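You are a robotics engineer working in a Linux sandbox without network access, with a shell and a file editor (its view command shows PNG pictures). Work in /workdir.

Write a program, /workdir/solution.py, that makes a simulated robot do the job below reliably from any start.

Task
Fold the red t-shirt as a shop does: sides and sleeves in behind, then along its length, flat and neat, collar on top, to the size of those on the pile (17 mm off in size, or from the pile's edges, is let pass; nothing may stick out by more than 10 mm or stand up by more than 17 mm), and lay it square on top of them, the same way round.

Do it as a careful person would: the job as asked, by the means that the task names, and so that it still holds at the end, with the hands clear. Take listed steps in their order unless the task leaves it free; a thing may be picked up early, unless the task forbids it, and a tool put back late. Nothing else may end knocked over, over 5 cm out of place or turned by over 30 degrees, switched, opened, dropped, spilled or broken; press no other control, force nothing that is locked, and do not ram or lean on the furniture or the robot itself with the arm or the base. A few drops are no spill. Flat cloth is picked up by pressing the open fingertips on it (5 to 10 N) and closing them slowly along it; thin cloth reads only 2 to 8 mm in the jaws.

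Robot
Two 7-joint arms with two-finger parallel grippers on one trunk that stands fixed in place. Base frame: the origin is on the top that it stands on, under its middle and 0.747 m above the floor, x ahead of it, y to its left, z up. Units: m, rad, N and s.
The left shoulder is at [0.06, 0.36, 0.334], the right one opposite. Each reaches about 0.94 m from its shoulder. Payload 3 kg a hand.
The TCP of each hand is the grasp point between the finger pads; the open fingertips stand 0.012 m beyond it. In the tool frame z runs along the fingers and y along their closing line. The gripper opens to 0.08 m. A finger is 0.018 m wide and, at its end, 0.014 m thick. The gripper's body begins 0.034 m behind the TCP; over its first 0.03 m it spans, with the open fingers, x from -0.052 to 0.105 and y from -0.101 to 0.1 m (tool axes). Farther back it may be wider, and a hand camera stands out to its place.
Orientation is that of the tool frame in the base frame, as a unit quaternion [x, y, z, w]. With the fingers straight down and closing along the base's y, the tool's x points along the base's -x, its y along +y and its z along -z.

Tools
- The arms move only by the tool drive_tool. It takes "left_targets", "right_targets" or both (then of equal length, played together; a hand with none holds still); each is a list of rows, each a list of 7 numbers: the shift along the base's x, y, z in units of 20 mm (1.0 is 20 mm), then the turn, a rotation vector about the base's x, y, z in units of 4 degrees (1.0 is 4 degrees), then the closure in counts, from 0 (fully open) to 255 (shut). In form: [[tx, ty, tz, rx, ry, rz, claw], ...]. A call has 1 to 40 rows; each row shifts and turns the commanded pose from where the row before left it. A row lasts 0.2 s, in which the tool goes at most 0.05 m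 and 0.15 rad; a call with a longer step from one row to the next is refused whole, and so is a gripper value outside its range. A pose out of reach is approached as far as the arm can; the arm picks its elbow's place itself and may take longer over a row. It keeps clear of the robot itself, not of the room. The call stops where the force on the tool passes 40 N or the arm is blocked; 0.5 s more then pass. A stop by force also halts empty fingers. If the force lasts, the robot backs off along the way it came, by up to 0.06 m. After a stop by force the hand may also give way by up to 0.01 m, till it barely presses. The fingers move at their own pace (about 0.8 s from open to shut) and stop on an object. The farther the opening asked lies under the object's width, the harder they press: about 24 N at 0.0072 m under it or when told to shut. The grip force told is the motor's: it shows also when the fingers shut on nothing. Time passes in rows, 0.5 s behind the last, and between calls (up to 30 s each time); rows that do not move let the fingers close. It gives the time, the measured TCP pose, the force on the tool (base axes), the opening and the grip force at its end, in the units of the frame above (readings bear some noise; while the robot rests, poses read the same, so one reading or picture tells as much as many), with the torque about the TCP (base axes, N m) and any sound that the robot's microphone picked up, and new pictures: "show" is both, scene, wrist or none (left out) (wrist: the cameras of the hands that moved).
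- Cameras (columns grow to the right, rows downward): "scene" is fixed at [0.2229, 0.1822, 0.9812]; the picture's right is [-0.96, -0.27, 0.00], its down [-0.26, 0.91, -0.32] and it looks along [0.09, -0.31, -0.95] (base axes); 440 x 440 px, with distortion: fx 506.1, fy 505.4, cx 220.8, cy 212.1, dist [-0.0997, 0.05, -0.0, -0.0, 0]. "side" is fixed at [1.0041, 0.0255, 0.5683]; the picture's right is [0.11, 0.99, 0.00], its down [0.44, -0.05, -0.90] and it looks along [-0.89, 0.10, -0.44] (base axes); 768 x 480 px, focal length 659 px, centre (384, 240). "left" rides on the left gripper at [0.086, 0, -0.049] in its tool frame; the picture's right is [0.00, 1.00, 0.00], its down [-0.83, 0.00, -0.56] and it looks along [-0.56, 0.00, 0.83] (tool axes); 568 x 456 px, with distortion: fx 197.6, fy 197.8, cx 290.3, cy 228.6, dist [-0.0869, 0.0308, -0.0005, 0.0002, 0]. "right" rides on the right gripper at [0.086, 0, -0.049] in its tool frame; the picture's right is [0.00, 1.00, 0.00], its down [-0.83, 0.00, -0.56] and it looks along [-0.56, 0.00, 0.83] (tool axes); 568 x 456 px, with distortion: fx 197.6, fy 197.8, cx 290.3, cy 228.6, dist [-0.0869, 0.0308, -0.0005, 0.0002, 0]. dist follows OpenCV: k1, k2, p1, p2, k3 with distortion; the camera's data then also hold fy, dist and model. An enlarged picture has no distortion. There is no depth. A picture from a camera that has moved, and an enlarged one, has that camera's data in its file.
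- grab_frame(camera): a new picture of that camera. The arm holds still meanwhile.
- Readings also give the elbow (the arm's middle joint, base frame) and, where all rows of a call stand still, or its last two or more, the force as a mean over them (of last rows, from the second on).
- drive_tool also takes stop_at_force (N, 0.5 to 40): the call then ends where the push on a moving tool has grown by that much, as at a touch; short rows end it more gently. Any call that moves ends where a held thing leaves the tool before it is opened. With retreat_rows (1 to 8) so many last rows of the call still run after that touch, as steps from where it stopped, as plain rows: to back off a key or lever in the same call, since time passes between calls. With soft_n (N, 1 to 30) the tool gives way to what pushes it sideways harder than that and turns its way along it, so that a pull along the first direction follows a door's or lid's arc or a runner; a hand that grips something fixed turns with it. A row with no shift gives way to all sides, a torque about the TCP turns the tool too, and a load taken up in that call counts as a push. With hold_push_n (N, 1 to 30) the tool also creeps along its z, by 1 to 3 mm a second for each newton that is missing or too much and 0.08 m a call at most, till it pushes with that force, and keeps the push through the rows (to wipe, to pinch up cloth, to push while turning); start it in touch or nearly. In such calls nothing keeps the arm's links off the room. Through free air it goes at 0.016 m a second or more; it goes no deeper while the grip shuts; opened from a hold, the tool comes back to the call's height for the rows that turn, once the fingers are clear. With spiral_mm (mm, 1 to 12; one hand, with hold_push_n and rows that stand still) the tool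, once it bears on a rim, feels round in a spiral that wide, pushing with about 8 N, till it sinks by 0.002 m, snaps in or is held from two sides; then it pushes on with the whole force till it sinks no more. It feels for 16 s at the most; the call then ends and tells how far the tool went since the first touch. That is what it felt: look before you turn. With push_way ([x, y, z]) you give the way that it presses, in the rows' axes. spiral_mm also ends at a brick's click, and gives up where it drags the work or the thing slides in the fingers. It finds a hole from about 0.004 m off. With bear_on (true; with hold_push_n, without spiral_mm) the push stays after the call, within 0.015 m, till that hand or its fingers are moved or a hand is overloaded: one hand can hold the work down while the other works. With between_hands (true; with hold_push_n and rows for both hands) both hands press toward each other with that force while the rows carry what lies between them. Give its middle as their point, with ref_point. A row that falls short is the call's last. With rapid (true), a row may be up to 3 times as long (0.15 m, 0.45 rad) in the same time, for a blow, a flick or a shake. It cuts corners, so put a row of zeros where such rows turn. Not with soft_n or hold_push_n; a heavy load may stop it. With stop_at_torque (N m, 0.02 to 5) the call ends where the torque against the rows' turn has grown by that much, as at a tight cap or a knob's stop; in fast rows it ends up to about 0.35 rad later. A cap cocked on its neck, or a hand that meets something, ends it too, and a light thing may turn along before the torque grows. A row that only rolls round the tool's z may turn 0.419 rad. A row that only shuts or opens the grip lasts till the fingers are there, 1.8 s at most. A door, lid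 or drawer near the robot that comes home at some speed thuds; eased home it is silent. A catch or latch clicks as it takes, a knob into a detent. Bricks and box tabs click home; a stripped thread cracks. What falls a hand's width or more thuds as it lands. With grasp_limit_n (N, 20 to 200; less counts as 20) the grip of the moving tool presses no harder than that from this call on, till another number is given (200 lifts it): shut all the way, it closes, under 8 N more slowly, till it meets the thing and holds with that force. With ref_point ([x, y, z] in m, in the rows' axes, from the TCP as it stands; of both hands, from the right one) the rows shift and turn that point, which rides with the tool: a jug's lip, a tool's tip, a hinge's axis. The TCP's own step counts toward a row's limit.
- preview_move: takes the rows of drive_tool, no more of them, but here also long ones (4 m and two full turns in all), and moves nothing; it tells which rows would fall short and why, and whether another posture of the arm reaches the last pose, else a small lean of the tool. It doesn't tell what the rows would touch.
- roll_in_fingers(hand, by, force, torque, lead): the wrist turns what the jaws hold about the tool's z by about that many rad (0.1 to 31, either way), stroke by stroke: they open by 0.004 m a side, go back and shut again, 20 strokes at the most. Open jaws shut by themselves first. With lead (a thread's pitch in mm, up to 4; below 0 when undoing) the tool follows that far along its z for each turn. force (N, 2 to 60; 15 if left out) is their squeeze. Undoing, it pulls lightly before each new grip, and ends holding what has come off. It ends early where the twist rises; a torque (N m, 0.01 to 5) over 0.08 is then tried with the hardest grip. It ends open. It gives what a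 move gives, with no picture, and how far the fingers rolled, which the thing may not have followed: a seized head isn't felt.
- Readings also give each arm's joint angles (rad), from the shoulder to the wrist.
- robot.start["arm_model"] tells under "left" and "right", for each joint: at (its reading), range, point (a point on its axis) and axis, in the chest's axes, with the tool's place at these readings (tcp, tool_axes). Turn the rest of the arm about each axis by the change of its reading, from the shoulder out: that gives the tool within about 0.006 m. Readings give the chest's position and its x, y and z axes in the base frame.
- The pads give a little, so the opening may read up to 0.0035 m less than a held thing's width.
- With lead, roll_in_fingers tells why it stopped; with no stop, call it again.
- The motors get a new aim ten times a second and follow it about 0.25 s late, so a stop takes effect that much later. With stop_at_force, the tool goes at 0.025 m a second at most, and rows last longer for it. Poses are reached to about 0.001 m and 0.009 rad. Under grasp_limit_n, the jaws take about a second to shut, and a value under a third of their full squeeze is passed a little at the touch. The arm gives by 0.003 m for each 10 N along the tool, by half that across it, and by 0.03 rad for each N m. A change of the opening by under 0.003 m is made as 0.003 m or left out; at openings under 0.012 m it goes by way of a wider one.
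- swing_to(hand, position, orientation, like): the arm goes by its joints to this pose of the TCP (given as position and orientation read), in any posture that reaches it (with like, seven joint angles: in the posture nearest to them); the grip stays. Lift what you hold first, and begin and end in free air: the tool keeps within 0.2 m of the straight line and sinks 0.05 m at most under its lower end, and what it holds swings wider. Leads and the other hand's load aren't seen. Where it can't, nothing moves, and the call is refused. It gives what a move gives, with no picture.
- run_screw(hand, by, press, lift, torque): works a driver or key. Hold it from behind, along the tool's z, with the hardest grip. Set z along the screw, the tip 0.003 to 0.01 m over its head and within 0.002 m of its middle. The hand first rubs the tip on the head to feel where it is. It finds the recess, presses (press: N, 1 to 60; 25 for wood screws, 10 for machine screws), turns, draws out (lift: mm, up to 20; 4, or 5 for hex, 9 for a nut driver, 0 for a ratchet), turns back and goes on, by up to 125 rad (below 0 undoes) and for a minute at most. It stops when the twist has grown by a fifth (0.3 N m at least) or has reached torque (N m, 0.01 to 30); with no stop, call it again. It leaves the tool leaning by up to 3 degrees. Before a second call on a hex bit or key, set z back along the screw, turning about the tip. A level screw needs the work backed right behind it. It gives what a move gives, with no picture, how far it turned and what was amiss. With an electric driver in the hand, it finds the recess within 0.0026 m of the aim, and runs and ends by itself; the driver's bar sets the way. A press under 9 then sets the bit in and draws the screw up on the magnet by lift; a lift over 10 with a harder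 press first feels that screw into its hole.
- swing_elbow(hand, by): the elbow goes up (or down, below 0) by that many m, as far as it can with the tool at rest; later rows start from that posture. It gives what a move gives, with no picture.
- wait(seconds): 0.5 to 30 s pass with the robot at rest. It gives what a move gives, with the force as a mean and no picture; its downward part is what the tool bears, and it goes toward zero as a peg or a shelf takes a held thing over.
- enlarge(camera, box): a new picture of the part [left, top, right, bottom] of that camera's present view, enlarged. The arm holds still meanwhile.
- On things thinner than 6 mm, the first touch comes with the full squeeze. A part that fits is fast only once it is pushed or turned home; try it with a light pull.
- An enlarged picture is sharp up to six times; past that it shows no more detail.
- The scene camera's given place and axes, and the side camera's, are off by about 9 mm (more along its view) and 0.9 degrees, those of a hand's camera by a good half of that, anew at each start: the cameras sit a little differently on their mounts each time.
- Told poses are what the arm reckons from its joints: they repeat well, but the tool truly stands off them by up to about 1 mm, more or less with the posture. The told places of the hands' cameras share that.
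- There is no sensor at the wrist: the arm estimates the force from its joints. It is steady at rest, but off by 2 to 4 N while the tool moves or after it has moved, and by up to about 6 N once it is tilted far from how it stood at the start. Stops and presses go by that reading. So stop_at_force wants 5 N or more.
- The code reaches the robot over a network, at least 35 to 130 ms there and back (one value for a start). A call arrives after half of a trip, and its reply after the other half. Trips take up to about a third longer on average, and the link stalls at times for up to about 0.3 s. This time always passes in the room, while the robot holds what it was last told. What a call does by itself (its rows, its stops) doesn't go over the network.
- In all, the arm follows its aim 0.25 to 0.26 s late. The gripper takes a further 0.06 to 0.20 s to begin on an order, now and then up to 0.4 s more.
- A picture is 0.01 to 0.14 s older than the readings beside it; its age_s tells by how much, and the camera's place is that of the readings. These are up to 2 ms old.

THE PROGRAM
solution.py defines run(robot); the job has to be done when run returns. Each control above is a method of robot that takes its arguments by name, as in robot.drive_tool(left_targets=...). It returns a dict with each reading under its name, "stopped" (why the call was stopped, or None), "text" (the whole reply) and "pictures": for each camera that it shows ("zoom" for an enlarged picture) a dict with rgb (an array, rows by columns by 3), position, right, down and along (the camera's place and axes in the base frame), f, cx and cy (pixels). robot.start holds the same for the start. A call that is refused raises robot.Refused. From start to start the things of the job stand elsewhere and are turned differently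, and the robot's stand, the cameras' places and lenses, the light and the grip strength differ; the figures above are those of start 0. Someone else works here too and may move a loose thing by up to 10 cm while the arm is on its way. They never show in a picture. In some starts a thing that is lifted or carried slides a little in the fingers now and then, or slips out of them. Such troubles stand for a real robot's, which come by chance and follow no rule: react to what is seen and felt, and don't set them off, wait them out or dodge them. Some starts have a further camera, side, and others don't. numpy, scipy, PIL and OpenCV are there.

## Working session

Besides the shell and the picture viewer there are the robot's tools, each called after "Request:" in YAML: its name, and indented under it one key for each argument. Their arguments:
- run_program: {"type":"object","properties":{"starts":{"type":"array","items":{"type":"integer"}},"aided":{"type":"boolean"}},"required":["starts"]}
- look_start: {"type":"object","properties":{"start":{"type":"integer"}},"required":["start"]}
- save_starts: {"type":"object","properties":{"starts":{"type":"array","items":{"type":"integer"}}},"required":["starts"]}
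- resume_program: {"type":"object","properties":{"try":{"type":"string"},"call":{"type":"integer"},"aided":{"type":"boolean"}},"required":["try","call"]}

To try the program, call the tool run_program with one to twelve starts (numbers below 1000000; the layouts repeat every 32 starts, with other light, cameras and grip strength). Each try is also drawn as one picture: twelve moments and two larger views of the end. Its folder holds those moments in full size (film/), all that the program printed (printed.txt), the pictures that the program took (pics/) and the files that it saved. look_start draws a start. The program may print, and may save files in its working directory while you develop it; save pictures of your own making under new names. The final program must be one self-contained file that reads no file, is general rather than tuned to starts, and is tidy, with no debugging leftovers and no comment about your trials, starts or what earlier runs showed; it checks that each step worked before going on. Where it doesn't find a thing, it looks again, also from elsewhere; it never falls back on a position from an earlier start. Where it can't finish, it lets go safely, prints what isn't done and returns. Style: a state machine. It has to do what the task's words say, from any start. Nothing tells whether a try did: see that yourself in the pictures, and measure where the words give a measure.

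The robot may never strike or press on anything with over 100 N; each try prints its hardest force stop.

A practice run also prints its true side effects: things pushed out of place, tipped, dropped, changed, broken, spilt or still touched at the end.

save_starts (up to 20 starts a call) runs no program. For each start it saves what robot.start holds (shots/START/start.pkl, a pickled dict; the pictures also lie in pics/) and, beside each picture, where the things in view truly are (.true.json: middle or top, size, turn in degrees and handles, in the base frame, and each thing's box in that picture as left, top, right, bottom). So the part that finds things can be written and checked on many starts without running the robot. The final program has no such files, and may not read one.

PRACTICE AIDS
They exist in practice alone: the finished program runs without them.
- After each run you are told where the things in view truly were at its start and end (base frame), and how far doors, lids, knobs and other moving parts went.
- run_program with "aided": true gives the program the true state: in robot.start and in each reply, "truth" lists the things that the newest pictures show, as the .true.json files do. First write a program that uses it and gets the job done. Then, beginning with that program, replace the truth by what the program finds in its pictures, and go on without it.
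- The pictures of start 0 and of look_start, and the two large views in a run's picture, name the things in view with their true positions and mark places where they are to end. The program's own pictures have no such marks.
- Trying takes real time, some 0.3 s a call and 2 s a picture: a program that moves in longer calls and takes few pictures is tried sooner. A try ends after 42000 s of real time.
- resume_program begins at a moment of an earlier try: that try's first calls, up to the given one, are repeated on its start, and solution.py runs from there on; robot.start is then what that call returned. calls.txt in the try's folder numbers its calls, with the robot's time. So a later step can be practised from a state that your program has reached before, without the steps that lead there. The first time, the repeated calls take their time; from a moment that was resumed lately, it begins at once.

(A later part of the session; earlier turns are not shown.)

```bash
cd /workdir/dev; sed -n 1,300p m40_hands.py
```

```text
# ----------------------------------------------------------------------------------------------
# Handling cloth
# ----------------------------------------------------------------------------------------------

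# Heights of the fingertips: on the way to cloth, under its surface for a light push, and above that push to skim it.
HOVER, LIGHT_PUSH, SKIM = 0.09, 0.002, 0.005
# How much deeper a hand pushes into the pile to draw it along, and how far the pile stays behind.
FIRM_PUSH, LAG = 0.005, 0.004
# How much of a folded shirt is taken between the fingers to carry it, and how far it then hangs down.
BITE, HANGING = 0.07, 0.19
WORK_AREA = ((-0.1, -0.75), (0.75, 0.75))
# Poses of the left hand for a wide view, as place, yaw and pitch; those of the right hand are opposite.
WIDE_VIEWS = (([0.375, 0.3, 0.49], 0, 22), ([0.33, 0.5, 0.47], 35, 10), ([0.36, 0.22, 0.49], -10, 0))


class Grip:
    """Where to pinch, along which heading the fingers close, and by how many degrees that may be off."""

    def __init__(self, place, closing, play=12, opening=0.03, lean=(0.0, 0.0)):
        self.place, self.closing, self.play = np.asarray(place, float), closing, play
        self.opening, self.lean = opening, lean


def part(ways, first, last=None):
    return {hand: w[first:last] for hand, w in ways.items()}


def tip_rise(pitch):
    """How high the middle of a pitched fingertip stands when its edge touches."""
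    return 0.008 * abs(math.sin(math.radians(pitch)))


def touching(way):
    """Where the middle of the fingertips stands when they touch a waypoint's place with their lower edge."""
    return way.tip + at(-0.007 * np.clip(way.pitch / 25, -1, 1) * direction(way.yaw), tip_rise(way.pitch))


def excess(*amounts):
    """The sum of the squares of those amounts that are above zero, in square centimetres."""
    return sum(np.maximum(0, 100 * amount) ** 2 for amount in amounts)


def mirrored(half):
    """The corners round a shape, from those along its left half."""
    return np.vstack([half, np.array(half)[::-1] * [1, -1, 1]])


def filled(corners):
    """Places all over the shape with these corners, and last its middle four times; further columns are blended along."""
    corners = np.array(corners, float)
    rim = np.vstack([np.linspace(a, b, int(norm((b - a)[:2]) / 0.08) + 1, endpoint=False)
                     for a, b in zip(corners, np.roll(corners, -1, axis=0))])
    middle = rim.mean(axis=0)
    return np.vstack([rim, (rim[::2] + middle) / 2, [middle] * 4])


def scattered(places, prices, count):
    """Up to so many of the places, by price, with no two close together."""
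    prices = prices.copy()
    for _ in range(count):
        if prices.min() == np.inf:
            return
        place = places[prices.argmin()]
        prices[np.linalg.norm(places - place, axis=1) < 0.045] = np.inf
        yield place


class Bench:
    """The robot at its table: looks, finds room, and pinches, carries and lets go of cloth."""

    def __init__(self, robot):
        self.robot, self.body = robot, Body(robot)
        self.table = self.pile = None
        self.missed, self.doubt = [], False
        self.camera_shifts = {hand: np.zeros(3) for hand in HANDS}
        self.camera_turns = {hand: np.zeros(3) for hand in HANDS}

    def set_pile(self, pile):
        self.pile = self.body.pile = pile

    # Looking

    def picture(self, hand, data=None):
        picture = Picture(data or self.robot.grab_frame(camera=hand)["pictures"][hand])
        picture.correct(self.body.measured(hand), self.camera_shifts[hand], self.camera_turns[hand])
        return picture

    def enlarged(self, hand, picture, points):
        pixels = np.clip(picture.project(points), 0, picture.size)
        box = np.r_[pixels.min(axis=0), pixels.max(axis=0)].astype(int)
        if (box[2:] - box[:2]).min() < 20:
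            return picture
        return self.picture(hand, self.robot.enlarge(camera=hand, box=box.tolist())["pictures"]["zoom"])

    def go(self, ways):
        """Takes empty hands to these waypoints, one for each."""
        ways = {h: [w] for h, w in ways.items() if norm(self.body.now[h].pose[:3] - w.tip) > 0.01}
        if ways:
            self.begin(self.body.plan([ways]))

    def view(self, place, yaw, pitch):
        """Takes the left hand to this pose, and the right one opposite."""
        self.go({h: Way(np.multiply(place, [1, SIDE[h], 1]), yaw * SIDE[h], pitch, give=EXACT) for h in HANDS})

    def rest(self):
        """Takes the hands to where they see the table from the mast to its edge."""
        deep = np.interp(self.table.far, [0.52, 0.68], [0, 1])
        self.view(rest_place("left") + 0.08 * deep * UP, 0, 18 - 3 * deep)

    def stand_aside(self, hand):
        self.go({hand: Way(np.array([0.31, 0.58 * SIDE[hand], 0.3]), 40 * SIDE[hand], 10, give=EXACT)})

    def look(self, thickness=0.005):
        """The outline of the red shirt on the table, seen by both hands."""
        height = self.table.height + thickness
        self.rest()
        for next_view in (*WIDE_VIEWS, None):
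            pictures = {h: self.picture(h) for h in HANDS}
            rough = Outline(pictures.values(), is_red, height, self.table, Grid(*WORK_AREA, 0.005))
            if rough.area > 0.006:
                low, high = rough.points.min(axis=0) - 0.05, rough.points.max(axis=0) + 0.05
                corners = np.array([[x, y, height] for x in (low[0], high[0]) for y in (low[1], high[1])])
                outline = Outline([self.enlarged(h, p, corners) for h, p in pictures.items()],
                                  is_red, height, self.table, Grid(low, high, 0.0015))
                if outline.area > 0.006:
                    return outline
            if next_view:
                self.view(*next_view)
        raise Lost("the red t-shirt is not in sight")

    def look_down(self, place, height, shifts=(0.0,)):
        """Close pictures of this place from above, with a hand shifted sideways by so much for each."""
        hand = self.nearest_first(place)[0]
        bearing = heading(place - self.body.arms[hand].foot)
        plan = self.body.plan([{hand: [Way(at(Frame(place, yaw).place([0.063, shift]), height + 0.25), yaw, 18, give=EXACT)
                                       for shift in shifts]} for yaw in bearing + np.array([0, 30, -30, 70, -70])])
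        corners = np.array([at(place + 0.2 * direction(a), height) for a in range(0, 360, 30)])
        self.begin(plan)
        pictures = [self.enlarged(hand, self.picture(hand), corners)]
        for way in plan.ways[hand][1:]:
            self.check(self.body.move({hand: [way]}))
            pictures.append(self.enlarged(hand, self.picture(hand), corners))
        return pictures

    def measure_pile(self, shifts=(0.0,)):
        """Measures the pile from close above, and from its new place if it has been moved. Gives the pictures."""
        for _ in range(3):
            aim = self.pile.middle
            pictures = self.look_down(aim, self.pile.top, shifts)
            self.pile.measure(pictures[-1:], self.table)
            if norm(self.pile.middle - aim) < 0.04:
                break
        return pictures

    def look_at_pile(self, *colours, pictures=None):
        """The outline of what lies on the pile, for each of these colours."""
        middle, top = self.pile.middle, self.pile.top
        pictures, grid = pictures or self.look_down(middle, top), Grid(middle - 0.2, middle + 0.2, 0.0015)
        return [Outline(pictures, colour, top + 0.011, self.table, grid) for colour in colours]

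    def unmoved(self, outline, hand, place):
        """Whether the hand's camera still sees the outline round this place."""
        grid = Grid(place[:2] - 0.08, place[:2] + 0.08, 0.002)
        picture = self.picture(hand)
        rgb, seen = grid.flatten(picture, outline.height)
        seen &= picture.unhidden(np.dstack([grid.xy, np.full(grid.shape, outline.height)])) & outline.shows(grid.xy)
        inside = seen & (outline.grid.sample(outline.plain, grid.xy) > 0.012)
        outside = seen & (outline.depth(grid.xy) < -0.02)
        if not outside.any():
            return True
        red = is_red(*tones(rgb, outside))
        return (inside & ~red).sum() <= 0.15 * inside.sum() and (outside & red).sum() <= 0.15 * outside.sum()

    # Finding room

    def awkward(self, hand, xy, height):
        """A rough price for bringing the fingertips to these places."""
        arms = self.body.arms
        own, other, mast = (np.linalg.norm(xy - p, axis=-1) for p in (arms[hand].foot, arms[OTHER[hand]].foot, 0))
        passing = (xy[..., 0] - arms[hand].foot[0]) / own * norm(arms["left"].foot - arms["right"].foot)
        amounts = [np.interp(height, [0.1, 0.33], [0.235, 0.15]) - own, (own - 0.74) / 3, own - 0.86, 0.22 - other,
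                   (0.16 - passing) * (own > 0.65),
                   np.interp(height, [0.1, 0.2], [0.16, 0.13]) - mast, (0.1 - self.pile.beside(xy)) * (height < 0.04)]
        return (excess(*amounts, *[xy @ normal + 0.12 - far for normal, far in self.body.walls])
                + 0.05 * (height < 0.1) * excess(0.31 - own, 0.25 - mast))

    def crowded(self, xy, margin=0.0, overhang=0.0):
        """A rough price for laying cloth at these places."""
        return excess(0.015 + margin - overhang - self.table.inset(xy),
                      *[0.03 + margin + xy @ outward - far for outward, far in self.table.sides],
                      2 * (0.015 + margin - self.pile.beside(xy)),
                      5 * (0.075 + margin - np.linalg.norm(xy, axis=-1)),
                      1.5 * (margin - beside_plates(xy)))

    def sites(self, angles, cloth, hands, price=None, count=3):
        """The frames that leave the most room, the best one first.

        In the frame's own axes, cloth lists the corners with the overhang allowed there, and hands lists
        each hand's places with their heights. price adds to that, by origin and angle.
        """
        origins = Grid((0.0, -0.5), (0.68, 0.5), 0.0125).xy.reshape(-1, 2)
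        angles, cloth = np.array(angles, float), filled(cloth)
        cloth[-4:, 2] = -0.07  # with its middle near the edge, cloth slides off the table
        prices = np.zeros((len(angles), len(origins)))
        for row, angle in zip(prices, angles):
            turn = Frame((0, 0), angle)
            row += 0.5 * self.crowded(origins[:, None] + turn.place(cloth[:, :2]), overhang=cloth[:, 2]).sum(axis=1)
            good = row < row.min() + 150
            row[good] += price(origins[good], angle) if price else 0
            for hand, places in hands.items():
                places = np.array(places, float)
                row[good] += self.awkward(hand, origins[good, None] + turn.place(places[:, :2]), places[:, 2]).sum(axis=1)
            row[~good] = np.inf
        found, dearest = [], 2 * prices.min() + 30
        while len(found) < count and prices.min() < dearest:
            i, j = np.unravel_index(prices.argmin(), prices.shape)
            found.append(Frame(origins[j], angles[i]))
            prices[np.ix_(np.abs(wrap(angles - angles[i])) < 12, np.linalg.norm(origins - origins[j], axis=1) < 0.03)] = np.inf
        return found

    def routes(self, shifts, cloth=None):
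        """For each of these shifts of the pile, a price for drawing it there and the shift at which the route bends."""
        rim = self.pile.frame.place(packet_pattern()[::4])
        bends = shifts[:, None] * [[0.5, 0.5], [1, 0], [0, 1], [1, 0.4], [0.4, 1]]
        prices = 0
        for stop in (bends / 3, 2 * bends / 3, bends, *(bends + share * (shifts[:, None] - bends) for share in (0.3, 0.6, 1))):
            rims = rim + stop[:, :, None]
            plate_gap = np.minimum(beside_plates(rim).min() - 0.003 + 0.2 * np.linalg.norm(stop, axis=-1, keepdims=True), 0.018)
            prices += excess(plate_gap - beside_plates(rims), 0.07 - np.linalg.norm(rims, axis=-1),
                             -0.03 - self.table.inset(rims), cloth.depth(rims) + 0.02 if cloth else 0).max(axis=-1)
        prices += 0.5 * excess(0.004 - self.table.inset(rims)).max(axis=-1)
        prices = 20 * prices + 30 * (np.linalg.norm(bends, axis=-1) + np.linalg.norm(shifts[:, None] - bends, axis=-1))
        return prices.min(axis=1), bends[np.arange(len(shifts)), prices.argmin(axis=1)]

    def open_place(self, hand):
        """The middle of the free part of the table."""
        ring = [[*(0.15 * direction(a)), 0] for a in range(0, 360, 45)]
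        return self.sites([0], ring, {hand: [[0, 0, 0]]},
                          lambda origins, _: 20 * np.linalg.norm(origins - [0.32, 0], axis=1), 1)[0].origin

    # Moving

    @staticmethod
    def check(stopped):
        if stopped:
            raise Trouble(f"a move was stopped: {stopped}")

    def begin(self, plan):
        """Takes the hands to the start of a plan, by way of free air where they are hemmed in."""
        for escape in (self.lift, self.withdraw):
            with contextlib.suppress(NoWay):
                return self.check(self.body.begin(plan))
            escape()
        return self.check(self.body.begin(plan))

    def easy_grip(self, hand, place, opening, lean=(0.0, 0.0)):
        """A grip for which the hand may stand as it suits the arm."""
        return Grip(place, heading(place - self.body.arms[hand].foot) + 90, 60, opening, lean)

    def pinching(self, grips, carry, level=None):
        """The ways to take these grips, carry them along these waypoints and let go: one for each turn of the hands."""
        level, choices = self.table.height if level is None else level, []
        for hand, grip in grips.items():
            bearing = heading(grip.place - self.body.arms[hand].foot)
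            end = next(way.tip for way in reversed(carry[hand]) if way.tip is not None)
            leave = [Way(claw=claw_for(grip.opening)), Way(end + 0.03 * UP),
                     Way(end + 0.05 * UP + 0.06 * unit(rest_place(hand) - end), give=FREE)]
            choices.append([[Way(at(grip.place, level + HOVER), bearing + turn, give=(grip.play, 20, 0), lean=grip.lean),
                             Way(at(grip.place, level + 0.03)), Way(at(grip.place, level), claw=claw_for(grip.opening))]
                            + carry[hand] + leave
                            for turn in sorted((wrap(grip.closing + k - bearing) for k in (90, -90)), key=abs)])
        return [dict(zip(grips, ways)) for ways in itertools.product(*choices)]

    def folding(self, spans, closing, opening, thickness):
        """The ways to fold with both hands. Each span is a place to pinch and the place to lay it on."""
        def apart(start):
            outward = start - spans[:, 0].mean(axis=0)
            return np.interp(norm(outward), [0.06, 0.13], [22, 0]) * unit(outward)

        def grip(start, end):
            """Both fingers bear, the outer one a little more. After misses they open wider, and then close the other way."""
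            misses = self.misses(start)
            square = direction(closing + 90 + 90 * (misses == 2 and norm(apart(start)) < 5))
            return Grip(start, heading(square) - 90, 15, opening + 0.006 * misses,
                        apart(start) @ square * square + 1.5 * unit(start - end))

        def arc(start, end):
            middle, level = (start + end) / 2, self.table.height + 0.008
            ways = [Way(at(middle + (start - middle) * math.cos(a), level + 0.75 * norm(start - middle) * math.sin(a)),
                        speed=0.15) for a in np.radians([45, 90, 135])]
            ways[1].give, ways[1].lean = (15, 20, 20), apart(start)
            return ways + [Way(at(end, self.table.height + thickness), give=(15, 20, 12),
                               lean=20 * unit(end - start) + apart(start), speed=0.12)]

        orders = sorted((dict(zip(HANDS, np.array(order))) for order in (spans, spans[::-1])),
                        key=lambda order: sum(self.awkward(h, span, 0).sum() - 20 * SIDE[h] * span[0, 1]
                                              for h, span in order.items()))
        return [ways for order in orders for ways in self.pinching(
```

```bash
cd /workdir/dev; sed -n 300,520p m40_hands.py
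```

```text
        return [ways for order in orders for ways in self.pinching(
            {h: grip(*span) for h, span in order.items()}, {h: arc(*span) for h, span in order.items()})]

    def sliding(self, places, frame, goal):
        """The ways to slide cloth from one frame to another with both hands, on two of these places of its own."""
        turn, middle = wrap(goal.angle - frame.angle), places.mean(axis=0)
        steps = int(abs(turn) // 15) + 1
        paths = np.array([frame.toward(goal, share, middle).place(places) for share in np.linspace(0, 1, steps + 1)])
        left, right = ((self.awkward(h, paths, 0) + excess(0.035 - self.table.inset(paths))).max(axis=0) for h in HANDS)
        apart = paths[:, :, None] - paths[:, None]
        prices = left[:, None] + right + (0.3 * excess(0.24 - np.linalg.norm(apart, axis=-1))
                                          + 0.02 * excess(0.15 - apart[..., 1])).max(axis=0)
        # Cloth that trails behind a hand stays smooth; far ahead of both hands it wrinkles.
        drifts = Frame((0, 0), frame.angle + turn / 2).own(paths[-1, ::3] - paths[0, ::3])
        drifts /= np.maximum(np.linalg.norm(drifts, axis=1, keepdims=True), 0.05)
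        offsets = places[::3] - places[:, None]
        ahead = (np.linalg.norm(offsets, axis=-1) * np.linalg.norm(drifts, axis=1) + (offsets * drifts).sum(axis=-1)) / 2
        prices += 3 * excess(np.minimum(ahead[:, None], ahead) - 0.05).mean(axis=-1)
        options = []
        for pair in zip(*np.unravel_index(np.argsort(prices, axis=None)[:9:4], prices.shape)):
            options += self.pinching(
                {h: Grip(paths[0, i], heading(paths[:, i].mean(axis=0) - self.body.arms[h].foot) + 90 - turn / 2, 60, 0.02)
                 for h, i in zip(HANDS, pair)},
                {h: [Way(at(place, self.table.height), spin=turn / steps, speed=0.1) for place in paths[1:, i]]
                 for h, i in zip(HANDS, pair)})
        return options

    def stroking(self, frame, flap, width, half=BODY):
        """The ways to stroke open a flap of this width, while the other hand holds the shirt down from behind."""
        rim, way = FLAPS[flap]
        first, last = frame.place(rim.mean(axis=0) + np.outer([-min(2 * width + 0.035, 0.275), 0.025], way))
        opening = min(0.7 * norm(rim[-1] - rim[0]), 0.075)
        level, along, options = self.table.height, unit(last - first), []
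        holds = frame.place(Grid((0.025, 0.04 - half), (0.22 + 0.11 * abs(way[1]), half - 0.03), 0.02).xy.reshape(-1, 2))
        gaps = np.linalg.norm(first - holds, axis=1) + 1e-6
        prices = (0.3 * excess(0.24 - gaps) + 0.1 * excess(0.93 - (first - holds) @ along / gaps)
                  + excess(0.04 - self.table.inset(holds)))
        for hand in self.nearest_first(last):
            holder = OTHER[hand]
            crossed = 0.02 * excess(0.1 - SIDE[holder] * (holds - first)[:, 1])
            for hold in scattered(holds, prices + crossed + self.awkward(holder, holds, 0), 2):
                options += self.pinching(
                    {holder: self.easy_grip(holder, hold, 0.05), hand: Grip(first, heading(along) + 90, 12, opening, 5 * along)},
                    {holder: [Way(at(hold, level))] * 2,
                     hand: [Way(at(place, level + SKIM), speed=0.1) for place in (first, last)]})
        return options

    def laying(self, frame, level, pile, hands=HANDS):
        """The ways to lift a folded shirt by its fold and lay it on a pile, collar end first.

        The pinches reach in as far as the sleeves, so that the side folds don't swing open as it hangs.
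        """
        goal, hang = pile.frame, pile.top + HANGING
        turn = wrap(goal.angle - frame.angle)
        halfway = Frame((frame.place([0.08, 0]) + goal.place([0.225, 0])) / 2, frame.angle + turn / 2)
        halfway.origin[0] = max(halfway.origin[0], 0.3)
        steps = [(frame, 0.04, level + 0.1, 0, 15), (frame, 0.08, hang + 0.03, 0, 25),
                 (halfway, 0, hang + 0.04, turn / 2, 30), (goal, 0.225, hang + 0.03, turn / 2, 35),
                 (goal, 0.215, hang, 0, 35), (goal, 0.12, hang - 0.095, 0, 30), (goal, BITE - 0.024, pile.top + 0.014, 0, 12)]
        grips, ways = {}, {}
        for hand in hands:
            side = SIDE[hand] * np.sign(goal.axes[1, 1]) * (len(hands) - 1)
            grips[hand] = Grip(frame.place([BITE / 2 - 0.004, 0.05 * side]), frame.angle, 3 + 7 * abs(side),
                               BITE + 0.008, 15 * side * frame.axes[1])
            ways[hand] = [Way(at(site.place([along, 0.05 * side]), height), give=(3 * abs(side), 12, roll), spin=spin,
                              lean=20 * side * site.axes[1], speed=0.15, rows=3) for site, along, height, spin, roll in steps]
        return self.pinching(grips, ways, level)

    def dragging(self, legs):
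        """The ways to draw the pile through these shifts, by a hand on its top."""
        places, top = self.pile.middle + np.array(legs), self.pile.top
        return [ways for hand in self.nearest_first(places[0]) for ways in self.pinching(
            {hand: Grip(self.pile.middle, heading(places[0] - self.body.arms[hand].foot) + 90, 60, 0.075)},
            {hand: [Way(at(place, top), speed=0.08) for place in places]}, top)]

    def patting(self, place, opening, play):
        """The ways to press on the top of the pile at this place, with the fingers across it to within so many degrees."""
        grip, top = Grip(place, self.pile.frame.angle + 90, play, opening), self.pile.top
        return [ways for hand in self.nearest_first(place) for ways in self.pinching({hand: grip}, {hand: [Way(at(place, top))]}, top)]

    def nearest_first(self, place):
        return sorted(HANDS, key=lambda hand: norm(place - self.body.arms[hand].foot))

    def cost(self, options, enough=14.0, pile=None):
        """The cost of the easiest of these moves with the pile standing so; infinite where there is no way."""
        self.body.pile = pile or self.pile
        try:
            return self.body.plan(options, enough).cost
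        except NoWay:
            return math.inf
        finally:
            self.body.pile = self.pile

    def holds(self, hand):
        return self.body.now[hand].claw == SHUT and self.body.opening(hand) > 0.0008

    def misses(self, place):
        """How often a pinch near this place has taken no cloth since the last one that held."""
        return min(3, sum(norm(place - missed) < 0.07 for missed in self.missed))

    def yielded(self, hand):
        """How far the fingertips stand above the place that they are told."""
        return self.body.tip(hand)[2] - self.body.now[hand].pose[2]

    def press(self, ways, thickness):
        """Goes gently down toward these waypoints till the fingertips bear on cloth of at most this thickness.

        The push is felt by how far the arm gives. Gives the places to tell the hands for a light push. These
        always lie above the table top, on which the closing fingers would judder.
        """
        body = self.body
        floors = {h: touching(w) for h, w in ways.items()}
        self.check(body.move({h: [Way(floors[h] + (thickness + left) * UP, claw=w.claw, speed=speed)
                                  for left, speed in ((0.024, 0.15), (0.009, 0.04), (0.004, 0.013))] for h, w in ways.items()}))
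        unloaded, free = {h: np.clip(self.yielded(h), -0.004, 0.001) for h in ways}, body.last
        lowest = {h: self.table.height + tip_rise(w.pitch) + 0.0005 - unloaded[h] for h, w in ways.items()}

        def bears(hand):
            force = body.last[hand + "_ft_force"][2] - free[hand + "_ft_force"][2]
            return (self.yielded(hand) - unloaded[hand] > (0.0008 if force > 2 else 0.0016)
                    or body.now[hand].pose[2] < lowest[hand] + 0.0002)

        for _ in range(round((thickness + 0.02) / 0.0025)):
            steps = {h: [Way(at(floors[h], max(body.now[h].pose[2] - 0.0025, lowest[h])))] for h in ways if not bears(h)}
            if not steps:
                return {h: at(floors[h], max(body.tip(h)[2] - unloaded[h] - LIGHT_PUSH, lowest[h])) for h in ways}
            if body.fell_short():
                break
            self.check(body.move(steps))
        raise Trouble("the fingertips found nothing to bear on")

    def touch(self, plan, outline, thickness):
        """Sets the fingertips on the cloth as planned, unless it has been moved. Gives the places for a light push."""
        self.begin(plan)
        # A tall heap looks different from close by, so the second look is trusted.
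        self.doubt = bool(outline) and not self.doubt and not all(self.unmoved(outline, h, w[2].tip) for h, w in plan.ways.items())
        if self.doubt:
            raise Trouble("the t-shirt is no longer where it was seen")
        return self.press({h: w[2] for h, w in plan.ways.items()}, thickness)

    def pinch(self, plan, outline, thickness):
        """Takes the grips of a plan. Gives the rest of the plan."""
        body, tips = self.body, self.touch(plan, outline, thickness)
        for _ in range(4):
            openings = np.arange(max(map(body.opening, tips)), 0.012, -0.006)
            # Cloth that buckles between the closing fingers may stop the move.
            stopped = body.move({h: [Way(tip, claw=claw_for(opening)) for opening in openings]
                                 + [Way(claw=SHUT), Way(tip + 0.011 * UP)] for h, tip in tips.items()})
            if not stopped:
                break
        self.check(stopped)
        empty = [tip[:2] for hand, tip in tips.items() if not self.holds(hand)]
        self.missed = self.missed + empty if empty else []
        if empty:
            raise Trouble("a pinch took no cloth")
        return part(plan.ways, 3)

    def push(self, plan, outline, thickness, deeper=0.0):
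        """Sets the open fingertips on cloth and takes them along a plan from that height."""
        tips = self.touch(plan, outline, thickness)
        ways = {h: [Way(w.tip + tip - plan.ways[h][2].tip - deeper * UP, w.yaw, w.pitch, w.roll, EXACT, speed=w.speed)
                    for w in plan.ways[h][2:]] for h, tip in tips.items()}
        self.check(self.body.move(part(ways, 0, -3), jolts=3))
        self.leave(ways)

    def drag(self, shift, thickness, cloth=None):
        """Draws the pile along by this shift, round the outline of cloth on the table."""
        bend = self.routes(shift[None], cloth)[1][0]
        self.stand_aside(self.nearest_first(self.pile.middle + bend)[1])
        self.push(self.body.plan(self.dragging((bend, shift + LAG * unit(shift - bend)))), None, thickness, FIRM_PUSH)
        self.set_pile(self.pile.moved(shift))

    def carry(self, ways):
        """Carries the pinched cloth along the rest of a plan and lets go of it."""
        self.check(self.body.move(part(ways, 0, -3)))
        if not all(self.holds(hand) for hand in ways):
            raise Trouble("the cloth slipped out of the fingers")
        self.leave(ways)

    def leave(self, ways):
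        """Makes the last steps of a plan, which open the hands and lift them, as far as there is room."""
        self.check(self.try_moves(part(ways, -3, last) for last in (None, -1, -2)))

    def try_moves(self, moves):
        """Makes the first of these moves that there is room for."""
        for ways in moves:
            try:
                return self.body.move(ways)
            except NoWay:
                continue
        return None

    def let_go(self):
        """Puts down on the table whatever is held, opens the hands and lifts them clear."""
        body, level = self.body, self.table.height
        holding = [h for h in HANDS if self.holds(h)]
        if holding and max(body.tip(h)[2] for h in holding) > level + 0.05:
            middle = np.mean([body.tip(h) for h in holding], axis=0)
            shift = at(self.open_place(holding[0]) - middle[:2], 0)
            self.try_moves({h: [Way(body.tip(h) + share * shift, give=FREE),
                                Way(at(body.tip(h) + share * shift, level + height), give=FREE)] for h in holding}
                           for height in (0.05, 0.1) for share in (1.0, 0.7, 0.4))
        body.move({h: [Way(claw=claw_for(0.04))] for h in HANDS})
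        self.lift()

    def lift(self):
        """Raises the hands that are low, and takes them apart."""
        body = self.body
        for hand in sorted(HANDS, key=lambda h: -body.tip(h)[2]):
            tip = body.tip(hand)
            outward, apart = unit(tip[:2] - body.arms[hand].foot), unit((tip - body.tip(OTHER[hand]))[:2])
            shifts = 0.04 * apart, 0.06 * outward, 0.1 * direction(0), -0.08 * outward
            self.try_moves({hand: [Way(tip + at(shift, 0.1) / 4), Way(at(tip[:2] + shift, body.table + height), give=give)]}
                           for height in (0.2, 0.1) if body.table + height > tip[2] + 0.02
                           for give in (FREE, None) for shift in shifts)

    def withdraw(self):
        """Takes each hand toward a place in front of its own shoulder, in the posture that the arm has."""
        for hand in HANDS:
            tip, home = self.body.tip(hand), np.array([0.36, 0.42 * SIDE[hand], 0.38])
            self.try_moves({hand: [Way(tip + share * (home - tip), give=FREE)]} for share in (1.0, 0.6, 0.3))
```

```bash
cd /workdir/dev; cat m00_head.py | sed -n 1,66p; cat rp.py; cat mk.py; cat sm.sh; cat c12.py 2>/dev/null | head -5; ls
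```

```text
import contextlib
import copy
import itertools
import math
import re

import cv2
import numpy as np
from scipy import ndimage, optimize
from scipy.spatial.transform import Rotation

HANDS = ("left", "right")
OTHER = {"left": "right", "right": "left"}
SIDE = {"left": 1.0, "right": -1.0}
UP = np.array([0.0, 0.0, 1.0])
SHUT = 255


class Trouble(Exception):
    """A step did not work out; the message says what is amiss."""


class NoWay(Trouble):
    """A planned move is out of reach or not clear."""


class Lost(Trouble):
    """The t-shirt is not where the hands look for it."""


class Untidy(Trouble):
    """The folds came out so badly that the t-shirt has to be spread out again."""


def unit(v):
    v = np.asarray(v, float)
    return v / max(np.linalg.norm(v), 1e-9)


def norm(v):
    return float(np.linalg.norm(v))


def perp(v):
    return np.array([-v[1], v[0]])


def heading(v):
    return math.degrees(math.atan2(v[1], v[0]))


def direction(degrees):
    return np.array([math.cos(math.radians(degrees)), math.sin(math.radians(degrees))])


def wrap(degrees):
    return (degrees + 180.0) % 360.0 - 180.0


def at(xy, z):
    return np.array([xy[0], xy[1], z], float)


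def claw_for(opening):
    return max(0, round(SHUT * (1.0 - opening / 0.08)))

"""rebuilds a job at a look of a run, on the kinematic stand-in"""
from ov import *
import fake
from world import explain
def rebuild(run,n,at=None):
    L=log(run); sn=snaps(run); r=fake.Fake(S,int(run.split('start')[1])%32); j=S.Job(r)
    d=sn[max(k for k in sn if k<=n)]; j.__dict__.update(d['job']); j.bench.__dict__.update(d['bench']); b=j.body; b.walls=d['walls']; b.table=j.bench.table.height; b.pile=j.bench.pile
    e=[x for x in L[:at or n] if 'left_orientation' in x][-1]; b.take_reading(e,S.HANDS)
    lk=[x for x in looks(run) if x[0]<=n][-1]; j.outline=draw(*lk[1:])[1]; j.bench.look=lambda *a:j.outline
    return j
"""mk.py [final] | [CONF-expr] [TRY n] [extra.py]: builds solution.py (n = Spy number of a move call with a snapshot)"""
import sys,glob,pickle,zlib,base64,os,re
os.chdir('/workdir/dev'); src=''.join(open(f).read() for f in sorted(glob.glob('m[0-9]*.py'))); a=sys.argv[1:]
if a[:1]!=['final']:
    snaps={}; extra=''.join(open(x).read() for x in a if x.endswith('.py')); a=[x for x in a if not x.endswith('.py')]
    if len(a)>2:
        d=pickle.load(open(f'../runs/{a[1]}/snaps.pkl','rb'))[int(a[2])]; snaps[d['t']]=base64.b64encode(zlib.compress(pickle.dumps(d))).decode()
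        L=pickle.load(open(f'../runs/{a[1]}/log.pkl','rb')); n=len(open(f'../runs/{a[1]}/calls.txt').read().strip().split('\n')); print('resume',a[1],'at call',n-len(L)+int(a[2]),d['state'])
    src+=open('x_dev.py').read()+open('x_run.py').read()+extra+f'\nCONF=dict({a[0] if a else ""})\nSNAPS={snaps!r}\n'
open('../solution.py','w').write(src)
# sm.sh RUN: one line of states for each try
for d in /workdir/runs/$1_start*; do echo "== $(basename $d): $(grep '^#\|^END\|HALT\|CRASH' $d/notes.txt | awk '/^#/{ if($3=="inspect") printf "(%s) ",$9; else if($3!~/survey|gauge|align_cameras|make_room|check_folds|measure_pile|size_up|locate_pile|finish/) printf "%s:%s ",$3,substr($2,3,length($2)-3); next}{printf "%s ",$0}' | sed 's/fold_//g;s/lay_by_//g;s/_out//g')"; grep '^PRINT\|^TEXT\|Error' $d/notes.txt | sed "s,^TEXT [0-9]*,TEXT," | cut -c1-150 | uniq -c; done
def views(job):
    b=job.body; p=job.bench.pile; h=job.bench.nearest_first(p.middle)[0]; r=job.bench.robot
    note('pile',p.middle,p.frame.angle,p.size,p.top); note(r.T); n=0
    for a in (0,-45*SIDE[h],90*SIDE[h],-80*SIDE[h]):
        try: peek(job,h,at(p.middle+0.27*direction(a),p.top+0.12),p.middle,-38); shoot(job,h,at(p.middle,p.top),0.15); n+=1
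all.sh
base0.py
c1.py
c10.py
c11.py
c12.py
c2.py
c3.py
c4.py
c5.py
c6.py
c7.py
c8.py
c9.py
calls.py
ce.py
ce2.py
cs.py
ct.py
ct2.py
d1.py
dbg.py
dry.py
e1.py
e10.py
e11.py
e12.py
e13.py
e14.py
e15.py
e16.py
e17.py
e18.py
e19.py
e2.py
e20.py
e3.py
e4.py
e5.py
e6.py
e7.py
e8.py
e9.py
e_.py
ed.py
edges.pkl
fake.py
fin.py
fo.py
fs.py
hem.py
kin0.py
lay2.py
lays.py
ld.py
lm.py
m00_head.py
m10_motion.py
m20_camera.py
m30_sight.py
m40_hands.py
m50_job.py
map1.py
mk.py
mk.sh
mkl.py
old
old_laying_fold.txt
old_laying_side.txt
old_m50_hemfold.txt
ov.py
pc.py
pk.py
place.py
pr.py
ps.py
r.sh
rect.py
rope.py
rp.py
sheet.py
show.sh
sm.sh
some.sh
st.py
t1.py
t10.py
t11.py
t12.py
t13.py
t14.py
t15.py
t16.py
t17.py
t18.py
t19.py
t2.py
t20.py
t21.py
t22.py
t23.py
t24.py
t25.py
t3.py
t4.py
t5.py
t6.py
t7.py
t8.py
t9.py
top.py
truth0.pkl
v5.sh
vis.py
world.py
x_dev.py
x_exp.py
x_run.py
zs.py
```

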